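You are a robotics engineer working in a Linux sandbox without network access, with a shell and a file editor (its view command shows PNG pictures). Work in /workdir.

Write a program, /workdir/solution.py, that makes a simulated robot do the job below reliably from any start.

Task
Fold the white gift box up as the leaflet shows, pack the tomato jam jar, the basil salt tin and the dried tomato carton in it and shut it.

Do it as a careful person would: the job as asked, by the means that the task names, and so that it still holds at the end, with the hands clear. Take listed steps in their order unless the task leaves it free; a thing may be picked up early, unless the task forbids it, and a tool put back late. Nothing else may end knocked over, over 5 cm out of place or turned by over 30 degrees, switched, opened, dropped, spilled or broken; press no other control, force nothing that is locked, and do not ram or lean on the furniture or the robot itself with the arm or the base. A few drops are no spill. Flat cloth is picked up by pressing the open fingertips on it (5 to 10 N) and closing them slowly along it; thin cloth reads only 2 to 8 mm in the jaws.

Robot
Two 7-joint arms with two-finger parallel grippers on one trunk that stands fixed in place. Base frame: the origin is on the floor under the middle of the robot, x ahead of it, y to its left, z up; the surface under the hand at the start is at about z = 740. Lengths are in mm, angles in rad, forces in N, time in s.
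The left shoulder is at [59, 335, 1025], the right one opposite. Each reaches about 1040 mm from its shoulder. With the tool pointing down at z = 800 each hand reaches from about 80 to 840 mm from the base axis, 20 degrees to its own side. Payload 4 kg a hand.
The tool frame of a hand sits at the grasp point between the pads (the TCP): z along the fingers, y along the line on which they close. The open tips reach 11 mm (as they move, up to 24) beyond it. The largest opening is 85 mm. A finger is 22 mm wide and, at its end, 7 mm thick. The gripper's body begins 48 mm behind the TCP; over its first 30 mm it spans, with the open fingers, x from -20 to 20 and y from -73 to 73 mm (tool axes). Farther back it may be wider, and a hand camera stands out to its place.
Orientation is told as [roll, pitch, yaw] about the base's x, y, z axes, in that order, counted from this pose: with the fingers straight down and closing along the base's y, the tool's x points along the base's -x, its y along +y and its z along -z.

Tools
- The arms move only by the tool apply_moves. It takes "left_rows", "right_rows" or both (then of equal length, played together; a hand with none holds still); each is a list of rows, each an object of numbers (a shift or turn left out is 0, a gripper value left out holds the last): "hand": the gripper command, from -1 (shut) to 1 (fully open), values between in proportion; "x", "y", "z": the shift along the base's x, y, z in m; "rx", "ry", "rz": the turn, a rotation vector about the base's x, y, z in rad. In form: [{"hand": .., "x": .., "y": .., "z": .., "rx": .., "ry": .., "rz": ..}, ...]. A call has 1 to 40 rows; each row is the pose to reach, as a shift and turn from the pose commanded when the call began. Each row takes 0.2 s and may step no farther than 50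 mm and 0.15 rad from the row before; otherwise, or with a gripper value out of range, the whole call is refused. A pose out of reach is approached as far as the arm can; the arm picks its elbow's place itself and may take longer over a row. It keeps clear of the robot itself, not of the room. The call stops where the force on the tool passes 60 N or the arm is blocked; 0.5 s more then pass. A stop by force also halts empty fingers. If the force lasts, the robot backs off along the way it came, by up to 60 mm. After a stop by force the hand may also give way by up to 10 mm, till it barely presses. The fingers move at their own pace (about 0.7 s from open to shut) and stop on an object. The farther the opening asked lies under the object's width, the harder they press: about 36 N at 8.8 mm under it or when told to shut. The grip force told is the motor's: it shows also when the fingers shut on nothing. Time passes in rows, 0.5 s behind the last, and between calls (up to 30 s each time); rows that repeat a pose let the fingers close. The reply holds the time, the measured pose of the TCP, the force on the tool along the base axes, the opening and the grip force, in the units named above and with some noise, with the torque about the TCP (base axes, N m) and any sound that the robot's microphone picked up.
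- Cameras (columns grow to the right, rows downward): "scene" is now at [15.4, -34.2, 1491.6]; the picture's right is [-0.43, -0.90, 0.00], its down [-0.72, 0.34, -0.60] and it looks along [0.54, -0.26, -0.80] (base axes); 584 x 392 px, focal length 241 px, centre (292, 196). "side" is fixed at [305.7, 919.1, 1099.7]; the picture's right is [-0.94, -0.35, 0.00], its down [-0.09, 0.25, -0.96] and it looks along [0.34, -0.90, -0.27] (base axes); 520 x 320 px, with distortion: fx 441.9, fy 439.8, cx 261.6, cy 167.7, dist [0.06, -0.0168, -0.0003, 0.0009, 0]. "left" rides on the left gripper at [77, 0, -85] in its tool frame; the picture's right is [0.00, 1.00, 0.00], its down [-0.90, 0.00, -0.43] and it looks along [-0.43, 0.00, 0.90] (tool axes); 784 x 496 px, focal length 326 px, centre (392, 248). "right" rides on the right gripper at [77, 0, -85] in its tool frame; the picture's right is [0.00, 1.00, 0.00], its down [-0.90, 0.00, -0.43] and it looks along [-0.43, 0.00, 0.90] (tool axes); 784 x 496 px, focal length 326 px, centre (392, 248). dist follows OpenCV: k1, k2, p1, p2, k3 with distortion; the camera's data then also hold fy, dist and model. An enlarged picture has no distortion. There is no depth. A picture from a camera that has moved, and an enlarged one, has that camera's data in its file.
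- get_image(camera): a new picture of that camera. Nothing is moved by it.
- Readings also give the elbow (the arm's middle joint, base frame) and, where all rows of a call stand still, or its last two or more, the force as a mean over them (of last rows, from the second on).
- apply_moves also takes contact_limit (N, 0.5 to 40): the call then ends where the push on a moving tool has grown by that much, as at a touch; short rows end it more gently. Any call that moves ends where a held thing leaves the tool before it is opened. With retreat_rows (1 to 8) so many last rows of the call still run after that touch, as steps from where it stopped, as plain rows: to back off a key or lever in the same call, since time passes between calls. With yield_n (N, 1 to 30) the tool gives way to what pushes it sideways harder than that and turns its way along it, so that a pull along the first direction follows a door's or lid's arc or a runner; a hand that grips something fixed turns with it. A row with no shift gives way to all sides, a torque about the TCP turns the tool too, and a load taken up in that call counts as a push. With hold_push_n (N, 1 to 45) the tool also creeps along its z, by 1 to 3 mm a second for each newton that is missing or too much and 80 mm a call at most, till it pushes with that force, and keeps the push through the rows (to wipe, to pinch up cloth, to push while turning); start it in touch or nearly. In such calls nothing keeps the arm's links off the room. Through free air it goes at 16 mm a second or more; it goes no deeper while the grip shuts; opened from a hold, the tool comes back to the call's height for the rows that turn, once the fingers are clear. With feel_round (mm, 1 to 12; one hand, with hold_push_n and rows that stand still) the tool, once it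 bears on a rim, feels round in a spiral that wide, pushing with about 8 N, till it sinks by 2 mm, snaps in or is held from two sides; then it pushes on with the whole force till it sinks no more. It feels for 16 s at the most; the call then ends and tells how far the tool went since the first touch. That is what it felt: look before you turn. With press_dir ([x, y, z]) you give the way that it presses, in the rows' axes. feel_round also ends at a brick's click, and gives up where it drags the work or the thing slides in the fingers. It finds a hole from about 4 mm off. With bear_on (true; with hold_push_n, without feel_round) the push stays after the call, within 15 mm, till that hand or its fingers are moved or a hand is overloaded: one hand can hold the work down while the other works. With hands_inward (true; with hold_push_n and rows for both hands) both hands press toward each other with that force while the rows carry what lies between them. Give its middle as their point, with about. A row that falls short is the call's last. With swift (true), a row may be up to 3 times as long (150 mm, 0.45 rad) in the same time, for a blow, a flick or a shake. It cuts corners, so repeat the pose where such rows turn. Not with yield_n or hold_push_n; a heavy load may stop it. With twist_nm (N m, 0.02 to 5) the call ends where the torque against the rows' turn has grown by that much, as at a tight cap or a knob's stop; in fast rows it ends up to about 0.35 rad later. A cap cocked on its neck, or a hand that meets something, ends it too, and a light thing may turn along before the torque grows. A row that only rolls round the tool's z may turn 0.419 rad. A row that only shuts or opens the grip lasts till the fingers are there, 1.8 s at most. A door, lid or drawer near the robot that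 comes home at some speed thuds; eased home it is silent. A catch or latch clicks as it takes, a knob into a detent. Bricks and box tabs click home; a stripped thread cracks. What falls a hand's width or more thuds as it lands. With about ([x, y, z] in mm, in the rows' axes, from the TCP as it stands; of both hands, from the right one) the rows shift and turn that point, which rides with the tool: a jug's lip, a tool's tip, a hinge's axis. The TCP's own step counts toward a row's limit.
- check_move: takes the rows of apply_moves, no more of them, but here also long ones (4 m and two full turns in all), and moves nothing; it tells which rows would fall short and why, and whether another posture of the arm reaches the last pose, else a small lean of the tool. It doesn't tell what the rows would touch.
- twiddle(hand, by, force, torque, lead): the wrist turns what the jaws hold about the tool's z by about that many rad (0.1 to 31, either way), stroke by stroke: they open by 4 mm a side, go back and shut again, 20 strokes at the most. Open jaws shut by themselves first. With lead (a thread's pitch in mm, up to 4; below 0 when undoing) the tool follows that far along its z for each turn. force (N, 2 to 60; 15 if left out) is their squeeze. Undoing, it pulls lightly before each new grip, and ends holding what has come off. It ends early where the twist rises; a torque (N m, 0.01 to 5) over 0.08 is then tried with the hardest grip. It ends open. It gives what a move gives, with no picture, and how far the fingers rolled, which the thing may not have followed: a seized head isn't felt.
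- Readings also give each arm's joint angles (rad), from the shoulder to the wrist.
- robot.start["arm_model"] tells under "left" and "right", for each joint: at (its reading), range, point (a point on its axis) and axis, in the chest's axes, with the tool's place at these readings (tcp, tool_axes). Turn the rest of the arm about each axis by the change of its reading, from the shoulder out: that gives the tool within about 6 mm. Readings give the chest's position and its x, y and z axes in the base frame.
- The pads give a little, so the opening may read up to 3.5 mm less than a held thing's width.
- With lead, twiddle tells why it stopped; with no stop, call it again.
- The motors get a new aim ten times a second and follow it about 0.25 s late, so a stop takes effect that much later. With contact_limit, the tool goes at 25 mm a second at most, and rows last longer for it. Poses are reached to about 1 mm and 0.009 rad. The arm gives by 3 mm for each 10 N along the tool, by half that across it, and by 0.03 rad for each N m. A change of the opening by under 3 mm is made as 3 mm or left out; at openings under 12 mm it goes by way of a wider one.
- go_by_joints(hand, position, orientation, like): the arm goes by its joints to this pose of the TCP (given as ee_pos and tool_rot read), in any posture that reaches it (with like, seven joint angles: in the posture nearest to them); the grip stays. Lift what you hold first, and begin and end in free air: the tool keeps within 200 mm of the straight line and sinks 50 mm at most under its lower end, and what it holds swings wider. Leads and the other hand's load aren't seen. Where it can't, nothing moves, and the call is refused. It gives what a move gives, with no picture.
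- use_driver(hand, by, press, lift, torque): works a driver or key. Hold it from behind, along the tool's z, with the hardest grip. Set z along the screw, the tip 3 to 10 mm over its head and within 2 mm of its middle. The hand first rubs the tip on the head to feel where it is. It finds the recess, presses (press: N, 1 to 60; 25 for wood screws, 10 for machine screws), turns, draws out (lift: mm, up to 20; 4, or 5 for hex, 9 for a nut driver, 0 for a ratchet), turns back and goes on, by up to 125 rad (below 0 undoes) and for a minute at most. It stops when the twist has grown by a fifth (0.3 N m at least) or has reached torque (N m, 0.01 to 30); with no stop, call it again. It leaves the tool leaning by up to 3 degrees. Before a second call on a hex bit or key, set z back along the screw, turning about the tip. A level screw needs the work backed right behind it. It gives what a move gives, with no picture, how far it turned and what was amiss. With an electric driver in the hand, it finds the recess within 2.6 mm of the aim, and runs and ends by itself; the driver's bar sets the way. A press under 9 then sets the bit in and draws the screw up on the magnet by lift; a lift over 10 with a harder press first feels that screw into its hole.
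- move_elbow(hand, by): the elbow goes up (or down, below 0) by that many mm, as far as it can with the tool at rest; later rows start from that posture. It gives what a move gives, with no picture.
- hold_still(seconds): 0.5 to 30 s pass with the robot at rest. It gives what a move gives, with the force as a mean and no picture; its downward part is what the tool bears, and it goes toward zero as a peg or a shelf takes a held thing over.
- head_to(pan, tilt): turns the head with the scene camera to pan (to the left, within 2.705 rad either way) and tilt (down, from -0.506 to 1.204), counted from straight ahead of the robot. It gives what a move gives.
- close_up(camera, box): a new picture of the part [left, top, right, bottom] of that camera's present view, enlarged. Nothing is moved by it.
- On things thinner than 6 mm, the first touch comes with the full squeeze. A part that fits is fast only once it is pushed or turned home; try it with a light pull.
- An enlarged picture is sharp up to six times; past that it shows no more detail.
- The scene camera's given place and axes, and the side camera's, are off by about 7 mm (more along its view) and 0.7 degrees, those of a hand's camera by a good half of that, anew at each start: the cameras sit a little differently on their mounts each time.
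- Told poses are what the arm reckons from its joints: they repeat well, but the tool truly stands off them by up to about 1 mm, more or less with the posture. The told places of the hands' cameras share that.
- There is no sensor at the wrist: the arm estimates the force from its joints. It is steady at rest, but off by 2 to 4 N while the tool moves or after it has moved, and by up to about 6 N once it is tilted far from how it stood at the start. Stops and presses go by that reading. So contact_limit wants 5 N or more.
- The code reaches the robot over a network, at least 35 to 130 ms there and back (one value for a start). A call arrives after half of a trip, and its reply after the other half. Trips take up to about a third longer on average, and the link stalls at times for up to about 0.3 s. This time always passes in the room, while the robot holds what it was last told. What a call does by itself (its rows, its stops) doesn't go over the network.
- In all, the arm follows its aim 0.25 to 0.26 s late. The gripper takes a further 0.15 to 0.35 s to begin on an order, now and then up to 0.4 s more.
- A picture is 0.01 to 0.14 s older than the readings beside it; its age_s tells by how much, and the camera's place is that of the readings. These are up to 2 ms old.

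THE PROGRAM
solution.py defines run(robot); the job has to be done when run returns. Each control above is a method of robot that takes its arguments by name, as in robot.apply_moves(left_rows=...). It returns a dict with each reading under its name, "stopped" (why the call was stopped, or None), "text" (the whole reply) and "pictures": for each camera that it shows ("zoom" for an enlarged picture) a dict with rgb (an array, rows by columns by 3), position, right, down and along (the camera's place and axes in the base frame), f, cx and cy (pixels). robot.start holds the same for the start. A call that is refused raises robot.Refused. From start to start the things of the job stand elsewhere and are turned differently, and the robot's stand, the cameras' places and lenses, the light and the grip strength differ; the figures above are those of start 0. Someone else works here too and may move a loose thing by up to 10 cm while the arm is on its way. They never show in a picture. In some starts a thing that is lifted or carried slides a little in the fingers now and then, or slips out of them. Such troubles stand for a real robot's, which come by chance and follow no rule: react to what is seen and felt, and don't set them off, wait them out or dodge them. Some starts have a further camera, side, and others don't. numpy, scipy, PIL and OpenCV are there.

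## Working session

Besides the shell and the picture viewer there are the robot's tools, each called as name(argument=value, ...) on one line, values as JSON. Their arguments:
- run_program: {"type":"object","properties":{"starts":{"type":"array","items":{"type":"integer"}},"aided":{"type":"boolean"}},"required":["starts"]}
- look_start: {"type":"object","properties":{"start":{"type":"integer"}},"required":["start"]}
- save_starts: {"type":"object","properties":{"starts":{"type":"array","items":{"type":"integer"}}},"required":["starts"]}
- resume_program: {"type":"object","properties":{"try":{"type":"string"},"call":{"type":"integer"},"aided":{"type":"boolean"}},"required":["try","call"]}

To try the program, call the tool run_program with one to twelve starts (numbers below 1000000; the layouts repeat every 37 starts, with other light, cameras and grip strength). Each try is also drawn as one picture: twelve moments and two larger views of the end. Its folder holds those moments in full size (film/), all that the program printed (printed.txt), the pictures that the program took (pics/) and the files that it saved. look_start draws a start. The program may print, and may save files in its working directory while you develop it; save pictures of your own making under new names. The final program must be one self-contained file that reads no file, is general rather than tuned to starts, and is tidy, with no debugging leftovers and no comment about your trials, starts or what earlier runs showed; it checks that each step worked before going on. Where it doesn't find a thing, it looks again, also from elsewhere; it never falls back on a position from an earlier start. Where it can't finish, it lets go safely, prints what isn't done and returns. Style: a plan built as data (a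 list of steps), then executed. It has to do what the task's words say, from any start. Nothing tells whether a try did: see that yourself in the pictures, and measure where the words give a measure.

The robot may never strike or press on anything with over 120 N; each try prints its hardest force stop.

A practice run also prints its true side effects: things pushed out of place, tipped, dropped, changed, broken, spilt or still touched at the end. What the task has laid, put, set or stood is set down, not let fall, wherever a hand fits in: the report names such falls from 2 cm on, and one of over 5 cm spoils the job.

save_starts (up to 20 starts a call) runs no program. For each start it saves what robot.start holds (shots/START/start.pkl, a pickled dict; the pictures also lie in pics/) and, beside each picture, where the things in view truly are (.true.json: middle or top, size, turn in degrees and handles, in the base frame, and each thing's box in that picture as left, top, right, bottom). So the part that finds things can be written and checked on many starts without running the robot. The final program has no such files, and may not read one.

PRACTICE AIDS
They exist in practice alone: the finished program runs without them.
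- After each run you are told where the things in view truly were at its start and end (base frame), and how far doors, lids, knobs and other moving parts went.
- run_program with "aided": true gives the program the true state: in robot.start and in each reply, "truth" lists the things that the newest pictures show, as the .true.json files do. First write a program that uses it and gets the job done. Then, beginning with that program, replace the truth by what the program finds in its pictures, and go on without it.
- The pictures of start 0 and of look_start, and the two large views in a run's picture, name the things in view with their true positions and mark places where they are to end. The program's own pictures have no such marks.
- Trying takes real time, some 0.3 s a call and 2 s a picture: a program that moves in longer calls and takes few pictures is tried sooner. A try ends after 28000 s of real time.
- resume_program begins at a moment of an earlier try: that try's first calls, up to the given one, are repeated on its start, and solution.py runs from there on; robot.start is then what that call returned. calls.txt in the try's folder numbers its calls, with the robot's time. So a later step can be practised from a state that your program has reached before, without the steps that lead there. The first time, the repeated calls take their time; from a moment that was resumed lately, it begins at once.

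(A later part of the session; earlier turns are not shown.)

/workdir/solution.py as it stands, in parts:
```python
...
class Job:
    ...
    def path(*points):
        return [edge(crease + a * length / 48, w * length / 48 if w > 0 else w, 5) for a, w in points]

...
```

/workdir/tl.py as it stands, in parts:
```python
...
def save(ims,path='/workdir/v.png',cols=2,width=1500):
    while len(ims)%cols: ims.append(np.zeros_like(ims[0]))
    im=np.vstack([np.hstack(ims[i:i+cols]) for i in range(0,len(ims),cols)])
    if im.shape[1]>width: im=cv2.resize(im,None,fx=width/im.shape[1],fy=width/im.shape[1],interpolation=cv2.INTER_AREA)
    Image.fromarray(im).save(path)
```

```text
truly, at the end (base frame, mm): white gift box middle [550.0, 168.0, 741.0], turned 90.0 degrees; tomato jam jar middle [567.0, 205.0, 762.0], turned -150.0 degrees; white gift box inside top [549.0, 168.0, 743.0], turned 90.0 degrees; basil salt tin middle [570.0, 133.0, 756.0], turned 141.0 degrees; dried tomato carton middle [505.0, 167.0, 756.0], turned -89.0 degrees; white gift box left lid wing middle [546.0, 87.0, 770.0], turned to 92.8 degrees (shut 90.0, open 0.0); white gift box right lid wing middle [546.0, 249.0, 770.0], turned to 92.6 degrees (shut 90.0, open 0.0); white gift box left side middle [551.0, 81.0, 766.0], turned to 89.8 degrees (shut 90.0, open 0.0); white gift box right side middle [550.0, 255.0, 766.0], turned to 89.6 degrees (shut 90.0, open 0.0); white gift box lid middle [543.0, 168.0, 789.0], turned to 93.3 degrees (shut 90.0, open 0.0); white gift box left back ear middle [472.0, 108.0, 766.0], turned to 89.4 degrees (shut 90.0, open 0.0); white gift box right back ear middle [471.0, 227.0, 766.0], turned to 89.4 degrees (shut 90.0, open 0.0); white gift box right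 front ear middle [628.0, 226.0, 766.0], turned to 89.6 degrees (shut 90.0, open 0.0); white gift box left front ear middle [629.0, 111.0, 766.0], turned to 89.6 degrees (shut 90.0, open 0.0); white gift box wall top middle [629.0, 168.0, 790.0], turned to 89.7 degrees (shut 90.0, open 0.0); white gift box lid flap middle [620.0, 168.0, 768.0], turned to 86.4 degrees (shut 90.0, open 0.0)
truly, parts that move: white gift box left side turns from 90 (shut) to 0 (open) degrees: 0 at the start, 0 to 159.9 on the way, 89.8 at the end; white gift box left back ear turns from 90 (shut) to 0 (open) degrees: 0 at the start, -71.4 to 172 on the way, 89.4 at the end; white gift box left front ear turns from 90 (shut) to 0 (open) degrees: -0 at the start, -71.5 to 166.3 on the way, 89.6 at the end; white gift box back wall turns from 90 (shut) to 0 (open) degrees: -0 at the start, -2.5 to 90.5 on the way, 87.4 at the end; white gift box front wall turns from 90 (shut) to 0 (open) degrees: -0 at the start, -0 to 90.7 on the way, 89.4 at the end; white gift box inner wall turns from 90 (shut) to 0 (open) degrees: 0 at the start, 0 to 133.6 on the way, 89.5 at the end; white gift box wall top turns from 90 (shut) to 0 (open) degrees: -0 at the start, -0 to 94.6 on the way, 89.7 at the end; white gift box right side turns from 90 (shut) to 0 (open) degrees: 0 at the start, 0 to 160.7 on the way, 89.6 at the end
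The box is folded, packed and shut.

start 9010: the program ran to its end; ended at 771 s after 396 calls; force stops 0; side effects: none; picture: runs/088_start9010/film.png
truly, at the start (base frame, mm): white gift box middle [543.0, 70.0, 741.0], turned 82.0 degrees; tomato jam jar middle [776.0, -75.0, 759.0], turned 177.0 degrees; white gift box inside top [542.0, 70.0, 743.0], turned 82.0 degrees; basil salt tin middle [490.0, -127.0, 753.0], turned -69.0 degrees; dried tomato carton middle [597.0, -149.0, 753.0], turned 21.0 degrees; white gift box right side middle [559.0, 179.0, 741.0], turned to 0.0 degrees (shut 90.0, open 0.0); white gift box right back ear middle [454.0, 194.0, 741.0], turned to 0.0 degrees (shut 90.0, open 0.0); white gift box back wall middle [439.0, 84.0, 741.0], turned to -0.0 degrees (shut 90.0, open 0.0); white gift box right front ear middle [665.0, 165.0, 741.0], turned to -0.0 degrees (shut 90.0, open 0.0); white gift box front wall middle [648.0, 55.0, 741.0], turned to -0.0 degrees (shut 90.0, open 0.0); white gift box wall top middle [675.0, 52.0, 741.0], turned to -0.0 degrees (shut 90.0, open 0.0); white gift box right lid wing middle [350.0, 198.0, 741.0], turned to 0.0 degrees (shut 90.0, open 0.0); white gift box left side middle [528.0, -40.0, 741.0], turned to 0.0 degrees (shut 90.0, open 0.0); white gift box lid middle [339.0, 98.0, 741.0], turned to 0.0 degrees (shut 90.0, open 0.0); white gift box left back ear middle [424.0, -25.0, 741.0], turned to 0.0 degrees (shut 90.0, open 0.0); white gift box inner wall middle [702.0, 48.0, 741.0], turned to 0.0 degrees (shut 90.0, open 0.0)
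truly, at the end (base frame, mm): white gift box middle [548.0, 168.0, 741.0], turned 90.0 degrees; tomato jam jar middle [564.0, 204.0, 762.0], turned -133.0 degrees; white gift box inside top [547.0, 168.0, 743.0], turned 90.0 degrees; basil salt tin middle [564.0, 132.0, 756.0], turned -24.0 degrees; dried tomato carton middle [501.0, 167.0, 756.0], turned 90.0 degrees; white gift box left lid wing middle [544.0, 87.0, 770.0], turned to 93.2 degrees (shut 90.0, open 0.0); white gift box right lid wing middle [544.0, 249.0, 770.0], turned to 93.1 degrees (shut 90.0, open 0.0); white gift box left side middle [548.0, 81.0, 766.0], turned to 89.7 degrees (shut 90.0, open 0.0); white gift box right side middle [548.0, 255.0, 766.0], turned to 89.2 degrees (shut 90.0, open 0.0); white gift box lid middle [541.0, 168.0, 789.0], turned to 92.9 degrees (shut 90.0, open 0.0); white gift box left back ear middle [470.0, 108.0, 766.0], turned to 89.5 degrees (shut 90.0, open 0.0); white gift box right back ear middle [470.0, 228.0, 766.0], turned to 89.6 degrees (shut 90.0, open 0.0); white gift box left front ear middle [627.0, 111.0, 766.0], turned to 89.6 degrees (shut 90.0, open 0.0); white gift box right front ear middle [627.0, 226.0, 766.0], turned to 89.6 degrees (shut 90.0, open 0.0); white gift box wall top middle [627.0, 168.0, 790.0], turned to 82.5 degrees (shut 90.0, open 0.0); white gift box lid flap middle [619.0, 168.0, 769.0], turned to 86.8 degrees (shut 90.0, open 0.0)
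truly, parts that move: white gift box right side turns from 90 (shut) to 0 (open) degrees: 0 at the start, 0 to 160.9 on the way, 89.2 at the end; white gift box right back ear turns from 90 (shut) to 0 (open) degrees: 0 at the start, -77.2 to 172 on the way, 89.6 at the end; white gift box back wall turns from 90 (shut) to 0 (open) degrees: -0 at the start, -0.1 to 90.5 on the way, 87.5 at the end; white gift box right front ear turns from 90 (shut) to 0 (open) degrees: -0 at the start, -77.2 to 167.9 on the way, 89.6 at the end; white gift box front wall turns from 90 (shut) to 0 (open) degrees: -0 at the start, -0.1 to 90.6 on the way, 89.4 at the end; white gift box wall top turns from 90 (shut) to 0 (open) degrees: -0 at the start, -0 to 85.7 on the way, 82.5 at the end; white gift box right lid wing turns from 90 (shut) to 0 (open) degrees: 0 at the start, 0 to 172 on the way, 93.1 at the end; white gift box left side turns from 90 (shut) to 0 (open) degrees: 0 at the start, 0 to 159.9 on the way, 89.7 at the end
The box is folded, packed and shut.

start 9012: the program ran to its end; ended at 880 s after 452 calls; force stops 0; side effects: none; picture: runs/088_start9012/film.png
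truly, at the start (base frame, mm): white gift box middle [580.0, 83.0, 741.0], turned 98.0 degrees; tomato jam jar middle [849.0, -31.0, 759.0], turned 105.0 degrees; white gift box inside top [578.0, 82.0, 743.0], turned 98.0 degrees; basil salt tin middle [788.0, -170.0, 753.0], turned -85.0 degrees; dried tomato carton middle [616.0, -236.0, 753.0], turned 145.0 degrees; white gift box right back ear middle [460.0, 177.0, 741.0], turned to 0.0 degrees (shut 90.0, open 0.0); white gift box right side middle [564.0, 192.0, 741.0], turned to 0.0 degrees (shut 90.0, open 0.0); white gift box back wall middle [476.0, 67.0, 741.0], turned to -0.0 degrees (shut 90.0, open 0.0); white gift box right lid wing middle [358.0, 152.0, 741.0], turned to 0.0 degrees (shut 90.0, open 0.0); white gift box right front ear middle [670.0, 208.0, 741.0], turned to -0.0 degrees (shut 90.0, open 0.0); white gift box left back ear middle [492.0, -42.0, 741.0], turned to 0.0 degrees (shut 90.0, open 0.0); white gift box left lid wing middle [388.0, -47.0, 741.0], turned to 0.0 degrees (shut 90.0, open 0.0); white gift box lid middle [376.0, 53.0, 741.0], turned to -0.0 degrees (shut 90.0, open 0.0); white gift box front wall middle [685.0, 98.0, 741.0], turned to -0.0 degrees (shut 90.0, open 0.0); white gift box left side middle [596.0, -27.0, 741.0], turned to 0.0 degrees (shut 90.0, open 0.0); white gift box wall top middle [712.0, 102.0, 741.0], turned to -0.0 degrees (shut 90.0, open 0.0)
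truly, at the end (base frame, mm): white gift box middle [550.0, 166.0, 741.0], turned 90.0 degrees; tomato jam jar middle [566.0, 209.0, 762.0], turned 176.0 degrees; white gift box inside top [548.0, 166.0, 743.0], turned 90.0 degrees; basil salt tin middle [566.0, 137.0, 756.0], turned -24.0 degrees; dried tomato carton middle [502.0, 171.0, 756.0], turned -89.0 degrees; white gift box right lid wing middle [545.0, 247.0, 771.0], turned to 93.1 degrees (shut 90.0, open 0.0); white gift box left lid wing middle [546.0, 84.0, 771.0], turned to 92.7 degrees (shut 90.0, open 0.0); white gift box right side middle [549.0, 252.0, 766.0], turned to 89.2 degrees (shut 90.0, open 0.0); white gift box left side middle [550.0, 79.0, 766.0], turned to 90.1 degrees (shut 90.0, open 0.0); white gift box lid middle [543.0, 166.0, 790.0], turned to 92.4 degrees (shut 90.0, open 0.0); white gift box left back ear middle [472.0, 106.0, 765.0], turned to 89.4 degrees (shut 90.0, open 0.0); white gift box right front ear middle [628.0, 224.0, 766.0], turned to 89.6 degrees (shut 90.0, open 0.0); white gift box right back ear middle [471.0, 225.0, 766.0], turned to 89.5 degrees (shut 90.0, open 0.0); white gift box wall top middle [628.0, 166.0, 790.0], turned to 82.9 degrees (shut 90.0, open 0.0); white gift box left front ear middle [629.0, 109.0, 765.0], turned to 89.6 degrees (shut 90.0, open 0.0); white gift box lid flap middle [620.0, 166.0, 770.0], turned to 87.2 degrees (shut 90.0, open 0.0)
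truly, parts that move: white gift box right back ear turns from 90 (shut) to 0 (open) degrees: 0 at the start, -77.5 to 172 on the way, 89.5 at the end; white gift box right side turns from 90 (shut) to 0 (open) degrees: 0 at the start, 0 to 161 on the way, 89.2 at the end; white gift box back wall turns from 90 (shut) to 0 (open) degrees: -0 at the start, -1.4 to 90.5 on the way, 87.4 at the end; white gift box right lid wing turns from 90 (shut) to 0 (open) degrees: 0 at the start, 0 to 172 on the way, 93.1 at the end; white gift box right front ear turns from 90 (shut) to 0 (open) degrees: -0 at the start, -77.6 to 169.4 on the way, 89.6 at the end; white gift box left back ear turns from 90 (shut) to 0 (open) degrees: 0 at the start, -61.1 to 170.4 on the way, 89.4 at the end; white gift box left lid wing turns from 90 (shut) to 0 (open) degrees: 0 at the start, 0 to 172 on the way, 92.7 at the end; white gift box lid turns from 90 (shut) to 0 (open) degrees: -0 at the start, -1.3 to 92.4 on the way, 92.4 at the end
pack the basil salt tin: the basil salt tin isn't between the fingers
The box is folded, packed and shut.

start 9014: the program ran to its end; ended at 832 s after 447 calls; force stops 0; side effects: none; picture: runs/088_start9014/film.png
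truly, at the start (base frame, mm): white gift box middle [606.0, 115.0, 741.0], turned -26.0 degrees; tomato jam jar middle [629.0, -242.0, 759.0], turned -57.0 degrees; white gift box inside top [606.0, 116.0, 743.0], turned -26.0 degrees; basil salt tin middle [740.0, -208.0, 753.0], turned 136.0 degrees; dried tomato carton middle [629.0, -138.0, 753.0], turned -15.0 degrees; white gift box left side middle [506.0, 164.0, 741.0], turned to 0.0 degrees (shut 90.0, open 0.0); white gift box left back ear middle [553.0, 258.0, 741.0], turned to 0.0 degrees (shut 90.0, open 0.0); white gift box left front ear middle [459.0, 67.0, 741.0], turned to -0.0 degrees (shut 90.0, open 0.0); white gift box back wall middle [653.0, 209.0, 741.0], turned to -0.0 degrees (shut 90.0, open 0.0); white gift box front wall middle [559.0, 20.0, 741.0], turned to -0.0 degrees (shut 90.0, open 0.0); white gift box wall top middle [546.0, -5.0, 741.0], turned to -0.0 degrees (shut 90.0, open 0.0); white gift box inner wall middle [534.0, -29.0, 741.0], turned to 0.0 degrees (shut 90.0, open 0.0); white gift box left lid wing middle [609.0, 347.0, 741.0], turned to 0.0 degrees (shut 90.0, open 0.0); white gift box right side middle [705.0, 65.0, 741.0], turned to 0.0 degrees (shut 90.0, open 0.0); white gift box right front ear middle [657.0, -31.0, 741.0], turned to -0.0 degrees (shut 90.0, open 0.0); white gift box lid middle [697.0, 299.0, 741.0], turned to 0.0 degrees (shut 90.0, open 0.0)
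truly, at the end (base frame, mm): white gift box middle [549.0, 168.0, 741.0], turned 90.0 degrees; tomato jam jar middle [565.0, 203.0, 762.0], turned 81.0 degrees; white gift box inside top [548.0, 168.0, 743.0], turned 90.0 degrees; basil salt tin middle [565.0, 131.0, 756.0], turned -163.0 degrees; dried tomato carton middle [502.0, 167.0, 756.0], turned 90.0 degrees; white gift box right lid wing middle [545.0, 249.0, 770.0], turned to 92.8 degrees (shut 90.0, open 0.0); white gift box left lid wing middle [545.0, 87.0, 770.0], turned to 93.1 degrees (shut 90.0, open 0.0); white gift box right side middle [549.0, 255.0, 766.0], turned to 89.3 degrees (shut 90.0, open 0.0); white gift box left side middle [550.0, 82.0, 766.0], turned to 89.7 degrees (shut 90.0, open 0.0); white gift box lid middle [542.0, 168.0, 788.0], turned to 93.4 degrees (shut 90.0, open 0.0); white gift box left back ear middle [471.0, 108.0, 766.0], turned to 90.3 degrees (shut 90.0, open 0.0); white gift box right back ear middle [471.0, 228.0, 766.0], turned to 90.5 degrees (shut 90.0, open 0.0); white gift box right front ear middle [627.0, 226.0, 766.0], turned to 89.6 degrees (shut 90.0, open 0.0); white gift box left front ear middle [628.0, 111.0, 766.0], turned to 89.6 degrees (shut 90.0, open 0.0); white gift box wall top middle [628.0, 169.0, 790.0], turned to 81.6 degrees (shut 90.0, open 0.0); white gift box lid flap middle [619.0, 169.0, 767.0], turned to 86.3 degrees (shut 90.0, open 0.0)
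truly, parts that move: white gift box left side turns from 90 (shut) to 0 (open) degrees: 0 at the start, 0 to 160.5 on the way, 89.7 at the end; white gift box left back ear turns from 90 (shut) to 0 (open) degrees: 0 at the start, -75 to 172 on the way, 90.3 at the end; white gift box left front ear turns from 90 (shut) to 0 (open) degrees: -0 at the start, -75 to 165.8 on the way, 89.6 at the end; white gift box back wall turns from 90 (shut) to 0 (open) degrees: -0 at the start, -1.2 to 90.5 on the way, 87.5 at the end; white gift box front wall turns from 90 (shut) to 0 (open) degrees: -0 at the start, -0 to 90.5 on the way, 89.5 at the end; white gift box wall top turns from 90 (shut) to 0 (open) degrees: -0 at the start, -0 to 85 on the way, 81.6 at the end; white gift box inner wall turns from 90 (shut) to 0 (open) degrees: 0 at the start, 0 to 116.5 on the way, 97.4 at the end; white gift box left lid wing turns from 90 (shut) to 0 (open) degrees: 0 at the start, 0 to 172 on the way, 93.1 at the end
pack the tomato jam jar: the tomato jam jar isn't between the fingers
The box is folded, packed and shut.

start 9016: the program ran to its end; ended at 855 s after 442 calls; force stops 0; side effects: none; picture: runs/088_start9016/film.png
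truly, at the start (base frame, mm): white gift box middle [531.0, -4.0, 741.0], turned 126.0 degrees; tomato jam jar middle [759.0, -112.0, 759.0], turned 126.0 degrees; white gift box inside top [530.0, -5.0, 743.0], turned 126.0 degrees; basil salt tin middle [942.0, -69.0, 753.0], turned -76.0 degrees; dried tomato carton middle [847.0, -115.0, 753.0], turned 128.0 degrees; white gift box right front ear middle [554.0, 149.0, 741.0], turned to -0.0 degrees (shut 90.0, open 0.0); white gift box right side middle [467.0, 86.0, 741.0], turned to 0.0 degrees (shut 90.0, open 0.0); white gift box front wall middle [617.0, 58.0, 741.0], turned to -0.0 degrees (shut 90.0, open 0.0); white gift box wall top middle [639.0, 74.0, 741.0], turned to -0.0 degrees (shut 90.0, open 0.0); white gift box left lid wing middle [419.0, -207.0, 741.0], turned to 0.0 degrees (shut 90.0, open 0.0); white gift box inner wall middle [661.0, 90.0, 741.0], turned to 0.0 degrees (shut 90.0, open 0.0); white gift box left back ear middle [510.0, -155.0, 741.0], turned to 0.0 degrees (shut 90.0, open 0.0); white gift box right back ear middle [381.0, 25.0, 741.0], turned to 0.0 degrees (shut 90.0, open 0.0); white gift box lid middle [363.0, -124.0, 741.0], turned to 0.0 degrees (shut 90.0, open 0.0); white gift box back wall middle [445.0, -65.0, 741.0], turned to -0.0 degrees (shut 90.0, open 0.0); white gift box left side middle [596.0, -93.0, 741.0], turned to 0.0 degrees (shut 90.0, open 0.0)
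truly, at the end (base frame, mm): white gift box middle [550.0, 170.0, 741.0], turned 90.0 degrees; tomato jam jar middle [566.0, 206.0, 762.0], turned 178.0 degrees; white gift box inside top [548.0, 170.0, 743.0], turned 90.0 degrees; basil salt tin middle [566.0, 135.0, 756.0], turned -39.0 degrees; dried tomato carton middle [503.0, 172.0, 756.0], turned -90.0 degrees; white gift box left lid wing middle [546.0, 89.0, 770.0], turned to 93.4 degrees (shut 90.0, open 0.0); white gift box right lid wing middle [546.0, 251.0, 770.0], turned to 93.2 degrees (shut 90.0, open 0.0); white gift box left side middle [550.0, 83.0, 766.0], turned to 89.9 degrees (shut 90.0, open 0.0); white gift box right side middle [550.0, 257.0, 766.0], turned to 89.3 degrees (shut 90.0, open 0.0); white gift box lid middle [543.0, 170.0, 789.0], turned to 93.0 degrees (shut 90.0, open 0.0); white gift box left back ear middle [472.0, 110.0, 765.0], turned to 89.4 degrees (shut 90.0, open 0.0); white gift box right back ear middle [471.0, 230.0, 766.0], turned to 89.4 degrees (shut 90.0, open 0.0); white gift box right front ear middle [628.0, 228.0, 766.0], turned to 89.6 degrees (shut 90.0, open 0.0); white gift box left front ear middle [628.0, 113.0, 766.0], turned to 89.6 degrees (shut 90.0, open 0.0); white gift box wall top middle [629.0, 170.0, 790.0], turned to 85.4 degrees (shut 90.0, open 0.0); white gift box lid flap middle [620.0, 170.0, 769.0], turned to 86.6 degrees (shut 90.0, open 0.0)
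truly, parts that move: white gift box right front ear turns from 90 (shut) to 0 (open) degrees: -0 at the start, -77.5 to 166 on the way, 89.6 at the end; white gift box right side turns from 90 (shut) to 0 (open) degrees: 0 at the start, 0 to 161 on the way, 89.3 at the end; white gift box front wall turns from 90 (shut) to 0 (open) degrees: -0 at the start, -0 to 90.6 on the way, 89.4 at the end; white gift box wall top turns from 90 (shut) to 0 (open) degrees: -0 at the start, -0 to 91 on the way, 85.4 at the end; white gift box left lid wing turns from 90 (shut) to 0 (open) degrees: 0 at the start, 0 to 172 on the way, 93.4 at the end; white gift box inner wall turns from 90 (shut) to 0 (open) degrees: 0 at the start, 0 to 132.5 on the way, 93.7 at the end; white gift box left back ear turns from 90 (shut) to 0 (open) degrees: 0 at the start, -72.6 to 171.8 on the way, 89.4 at the end; white gift box right back ear turns from 90 (shut) to 0 (open) degrees: 0 at the start, -77.4 to 172 on the way, 89.4 at the end
The box is folded, packed and shut.

start 9031: the program ran to its end; ended at 762 s after 395 calls; force stops 0; side effects: none; picture: runs/088_start9031/film.png
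truly, at the start (base frame, mm): white gift box middle [563.0, -32.0, 741.0], turned 107.0 degrees; tomato jam jar middle [529.0, -270.0, 759.0], turned -98.0 degrees; white gift box inside top [561.0, -33.0, 743.0], turned 107.0 degrees; basil salt tin middle [759.0, -189.0, 753.0], turned -151.0 degrees; dried tomato carton middle [803.0, -104.0, 753.0], turned 174.0 degrees; white gift box left back ear middle [495.0, -169.0, 741.0], turned to 0.0 degrees (shut 90.0, open 0.0); white gift box right back ear middle [429.0, 42.0, 741.0], turned to 0.0 degrees (shut 90.0, open 0.0); white gift box left lid wing middle [392.0, -190.0, 741.0], turned to 0.0 degrees (shut 90.0, open 0.0); white gift box right side middle [530.0, 73.0, 741.0], turned to 0.0 degrees (shut 90.0, open 0.0); white gift box left side middle [595.0, -138.0, 741.0], turned to 0.0 degrees (shut 90.0, open 0.0); white gift box right lid wing middle [333.0, 2.0, 741.0], turned to 0.0 degrees (shut 90.0, open 0.0); white gift box back wall middle [461.0, -63.0, 741.0], turned to -0.0 degrees (shut 90.0, open 0.0); white gift box right front ear middle [633.0, 105.0, 741.0], turned to -0.0 degrees (shut 90.0, open 0.0); white gift box lid middle [365.0, -93.0, 741.0], turned to 0.0 degrees (shut 90.0, open 0.0); white gift box left front ear middle [698.0, -106.0, 741.0], turned to -0.0 degrees (shut 90.0, open 0.0); white gift box front wall middle [664.0, -1.0, 741.0], turned to -0.0 degrees (shut 90.0, open 0.0)
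truly, at the end (base frame, mm): white gift box middle [549.0, 167.0, 741.0], turned 90.0 degrees; tomato jam jar middle [565.0, 202.0, 762.0], turned 5.0 degrees; white gift box inside top [547.0, 167.0, 743.0], turned 90.0 degrees; basil salt tin middle [565.0, 131.0, 756.0], turned -92.0 degrees; dried tomato carton middle [502.0, 167.0, 756.0], turned -90.0 degrees; white gift box right lid wing middle [545.0, 248.0, 770.0], turned to 92.9 degrees (shut 90.0, open 0.0); white gift box left lid wing middle [544.0, 86.0, 770.0], turned to 93.0 degrees (shut 90.0, open 0.0); white gift box right side middle [549.0, 254.0, 766.0], turned to 89.3 degrees (shut 90.0, open 0.0); white gift box left side middle [548.0, 81.0, 766.0], turned to 89.5 degrees (shut 90.0, open 0.0); white gift box lid middle [541.0, 167.0, 788.0], turned to 93.3 degrees (shut 90.0, open 0.0); white gift box right back ear middle [470.0, 227.0, 766.0], turned to 89.5 degrees (shut 90.0, open 0.0); white gift box left back ear middle [470.0, 108.0, 766.0], turned to 89.4 degrees (shut 90.0, open 0.0); white gift box right front ear middle [627.0, 225.0, 766.0], turned to 89.6 degrees (shut 90.0, open 0.0); white gift box left front ear middle [627.0, 110.0, 766.0], turned to 89.6 degrees (shut 90.0, open 0.0); white gift box wall top middle [627.0, 167.0, 790.0], turned to 84.5 degrees (shut 90.0, open 0.0); white gift box lid flap middle [619.0, 167.0, 768.0], turned to 86.4 degrees (shut 90.0, open 0.0)
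truly, parts that move: white gift box left back ear turns from 90 (shut) to 0 (open) degrees: 0 at the start, -72 to 172 on the way, 89.4 at the end; white gift box right back ear turns from 90 (shut) to 0 (open) degrees: 0 at the start, -77.5 to 172 on the way, 89.5 at the end; white gift box left lid wing turns from 90 (shut) to 0 (open) degrees: 0 at the start, 0 to 172 on the way, 93 at the end; white gift box right side turns from 90 (shut) to 0 (open) degrees: 0 at the start, 0 to 161 on the way, 89.3 at the end; white gift box left side turns from 90 (shut) to 0 (open) degrees: 0 at the start, 0 to 159.8 on the way, 89.5 at the end; white gift box right lid wing turns from 90 (shut) to 0 (open) degrees: 0 at the start, 0 to 172 on the way, 92.9 at the end; white gift box back wall turns from 90 (shut) to 0 (open) degrees: -0 at the start, -2.3 to 90.5 on the way, 87.4 at the end; white gift box right front ear turns from 90 (shut) to 0 (open) degrees: -0 at the start, -77.6 to 168.1 on the way, 89.6 at the end
The box is folded, packed and shut.

start 9034: the program ran to its end; ended at 815 s after 425 calls; force stops 0; side effects: none; picture: runs/088_start9034/film.png
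truly, at the start (base frame, mm): white gift box middle [658.0, 69.0, 741.0], turned 41.0 degrees; tomato jam jar middle [739.0, -287.0, 759.0], turned 2.0 degrees; white gift box inside top [657.0, 70.0, 743.0], turned 41.0 degrees; basil salt tin middle [646.0, -173.0, 753.0], turned -133.0 degrees; dried tomato carton middle [501.0, -142.0, 753.0], turned -166.0 degrees; white gift box lid middle [522.0, 224.0, 741.0], turned to 0.0 degrees (shut 90.0, open 0.0); white gift box left lid wing middle [445.0, 161.0, 741.0], turned to 0.0 degrees (shut 90.0, open 0.0); white gift box back wall middle [588.0, 149.0, 741.0], turned to -0.0 degrees (shut 90.0, open 0.0); white gift box lid flap middle [459.0, 297.0, 741.0], turned to 0.0 degrees (shut 90.0, open 0.0); white gift box left back ear middle [505.0, 76.0, 741.0], turned to 0.0 degrees (shut 90.0, open 0.0); white gift box right lid wing middle [596.0, 293.0, 741.0], turned to 0.0 degrees (shut 90.0, open 0.0); white gift box right back ear middle [672.0, 221.0, 741.0], turned to 0.0 degrees (shut 90.0, open 0.0); white gift box left side middle [574.0, -4.0, 741.0], turned to 0.0 degrees (shut 90.0, open 0.0); white gift box left front ear middle [645.0, -85.0, 741.0], turned to -0.0 degrees (shut 90.0, open 0.0); white gift box right side middle [741.0, 141.0, 741.0], turned to 0.0 degrees (shut 90.0, open 0.0); white gift box front wall middle [727.0, -11.0, 741.0], turned to -0.0 degrees (shut 90.0, open 0.0)
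truly, at the end (base frame, mm): white gift box middle [549.0, 168.0, 741.0], turned 90.0 degrees; tomato jam jar middle [564.0, 202.0, 762.0], turned 108.0 degrees; white gift box inside top [547.0, 168.0, 743.0], turned 90.0 degrees; basil salt tin middle [565.0, 131.0, 756.0], turned -78.0 degrees; dried tomato carton middle [502.0, 167.0, 756.0], turned -89.0 degrees; white gift box right lid wing middle [544.0, 249.0, 770.0], turned to 92.9 degrees (shut 90.0, open 0.0); white gift box left lid wing middle [545.0, 87.0, 770.0], turned to 93.2 degrees (shut 90.0, open 0.0); white gift box right side middle [548.0, 255.0, 766.0], turned to 89.3 degrees (shut 90.0, open 0.0); white gift box left side middle [549.0, 81.0, 766.0], turned to 89.6 degrees (shut 90.0, open 0.0); white gift box lid middle [541.0, 168.0, 789.0], turned to 93.2 degrees (shut 90.0, open 0.0); white gift box left back ear middle [470.0, 108.0, 766.0], turned to 89.4 degrees (shut 90.0, open 0.0); white gift box right back ear middle [470.0, 227.0, 766.0], turned to 89.5 degrees (shut 90.0, open 0.0); white gift box right front ear middle [627.0, 226.0, 766.0], turned to 89.6 degrees (shut 90.0, open 0.0); white gift box wall top middle [627.0, 168.0, 790.0], turned to 85.7 degrees (shut 90.0, open 0.0); white gift box left front ear middle [627.0, 111.0, 766.0], turned to 89.6 degrees (shut 90.0, open 0.0); white gift box lid flap middle [619.0, 168.0, 768.0], turned to 86.5 degrees (shut 90.0, open 0.0)
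truly, parts that move: white gift box lid turns from 90 (shut) to 0 (open) degrees: 0 at the start, -1.2 to 93.2 on the way, 93.2 at the end; white gift box left lid wing turns from 90 (shut) to 0 (open) degrees: 0 at the start, 0 to 172 on the way, 93.2 at the end; white gift box back wall turns from 90 (shut) to 0 (open) degrees: -0 at the start, -2.5 to 90.5 on the way, 87.4 at the end; white gift box lid flap turns from 90 (shut) to 0 (open) degrees: 0 at the start, 0 to 105.2 on the way, 86.5 at the end; white gift box left back ear turns from 90 (shut) to 0 (open) degrees: 0 at the start, -72.1 to 172 on the way, 89.4 at the end; white gift box right lid wing turns from 90 (shut) to 0 (open) degrees: 0 at the start, 0 to 172 on the way, 92.9 at the end; white gift box right back ear turns from 90 (shut) to 0 (open) degrees: 0 at the start, -74.8 to 172 on the way, 89.5 at the end; white gift box left side turns from 90 (shut) to 0 (open) degrees: 0 at the start, 0 to 159.9 on the way, 89.6 at the end
The box is folded, packed and shut.
```

```bash
cd /workdir; cmp solution.py dev/solution_088.py && echo same; wc -l solution.py; ls -d runs/088_*; ls runs/088_*9000* | head; ls runs/088_*9000*/pics | tail -8; python3 -m py_compile solution.py && echo ok; grep -nE "open\(|pickle|truth|imwrite|\.save\(|np\.load|__file__" solution.py | head
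```

```text
same
1366 solution.py
runs/088_start9000
runs/088_start9002
runs/088_start9004
runs/088_start9005
runs/088_start9006
runs/088_start9008
runs/088_start9010
runs/088_start9012
runs/088_start9014
runs/088_start9016
runs/088_start9031
runs/088_start9034
calls.txt
film
film.png
pics
printed.txt
solution.py
432_left.json
432_left.png
433_right.json
433_right.png
465_left.json
465_left.png
466_right.json
466_right.png
ok
```

```bash
cd /workdir; python3 - <<'E'
import glob,os
from PIL import Image, ImageDraw
ds=sorted(glob.glob('runs/088_*'))
W,H=520,329
S=Image.new('RGB',(W*4,H*3))
for i,d in enumerate(ds):
    p=sorted(glob.glob(d+'/pics/*_right.png'))[-1]
    im=Image.open(p).convert('RGB').resize((W,H))
    ImageDraw.Draw(im).text((5,5),os.path.basename(d),fill=(255,0,0))
    S.paste(im,((i%4)*W,(i//4)*H))
S.save('dev/sheet088.png')
E
for d in runs/088_*; do echo "== $d"; tail -3 $d/printed.txt; cmp $d/solution.py solution.py; done
```

```text
== runs/088_start9000
The box is folded, packed and shut.
== runs/088_start9002
The box is folded, packed and shut.
== runs/088_start9004
The box is folded, packed and shut.
== runs/088_start9005
The box is folded, packed and shut.
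== runs/088_start9006
The box is folded, packed and shut.
== runs/088_start9008
The box is folded, packed and shut.
== runs/088_start9010
The box is folded, packed and shut.
== runs/088_start9012
pack the basil salt tin: the basil salt tin isn't between the fingers
The box is folded, packed and shut.
== runs/088_start9014
pack the tomato jam jar: the tomato jam jar isn't between the fingers
The box is folded, packed and shut.
== runs/088_start9016
The box is folded, packed and shut.
== runs/088_start9031
The box is folded, packed and shut.
== runs/088_start9034
The box is folded, packed and shut.
```

View /workdir/dev/sheet088.png

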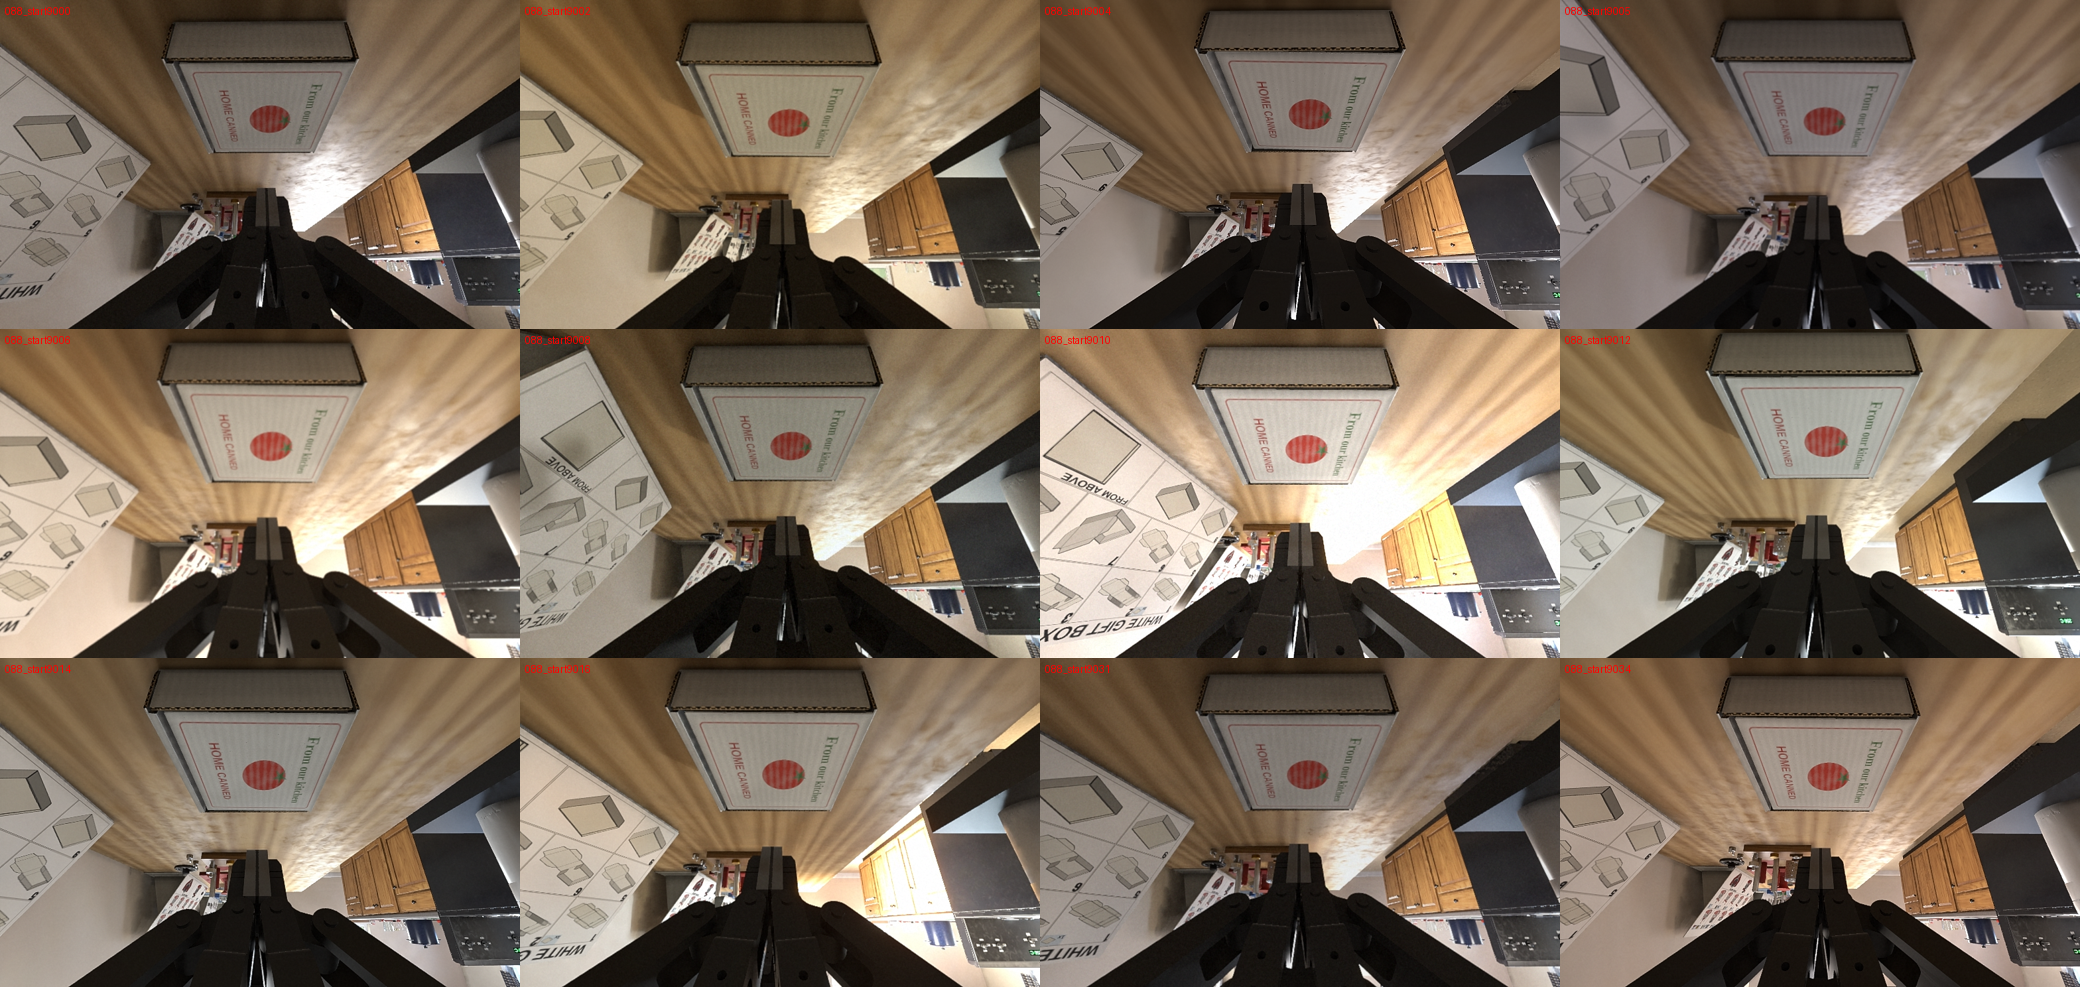

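View /workdir/runs/088_start9014/film.png

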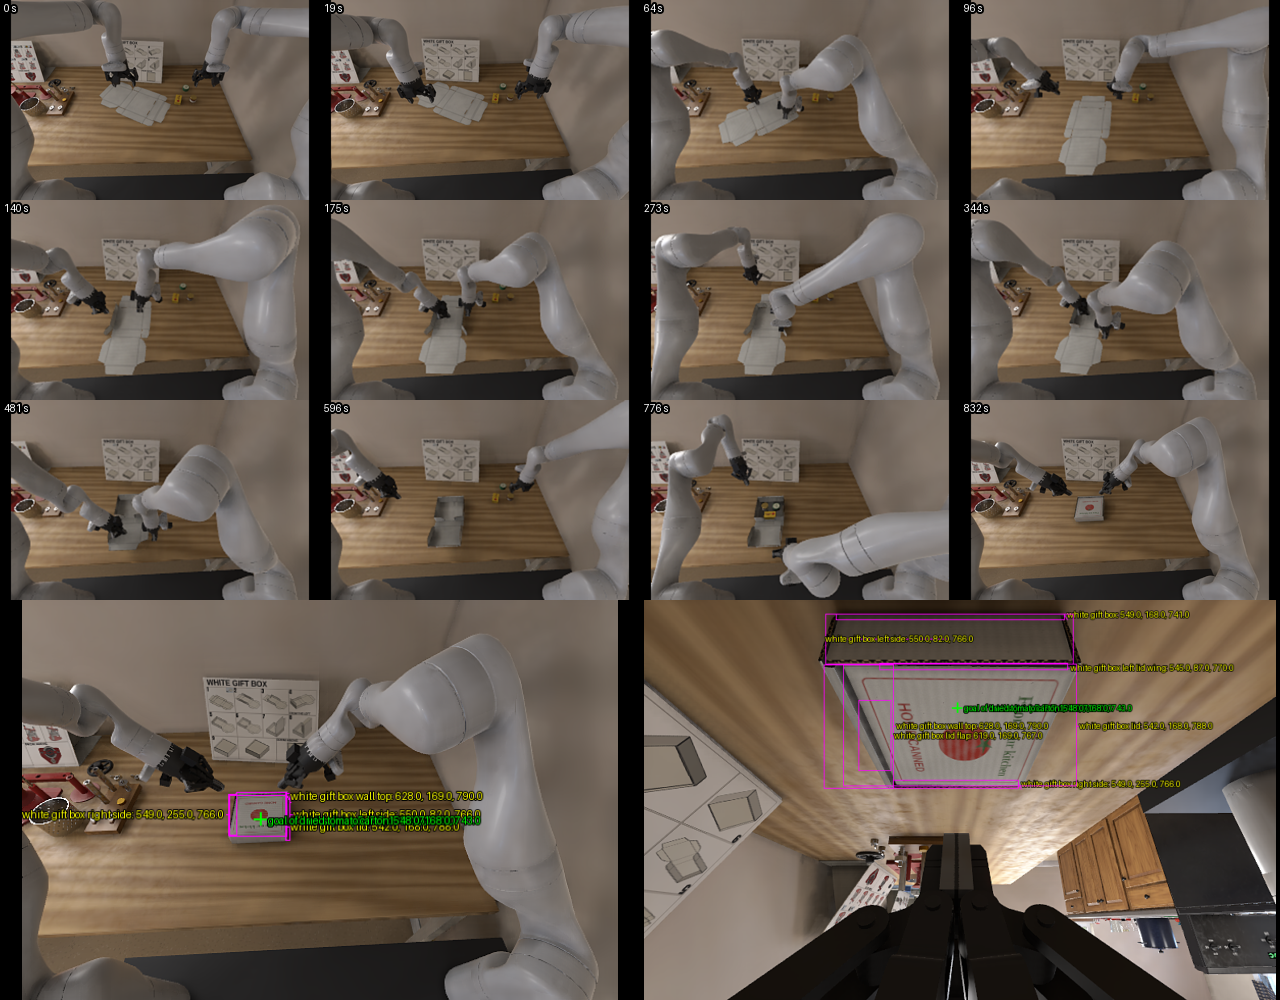

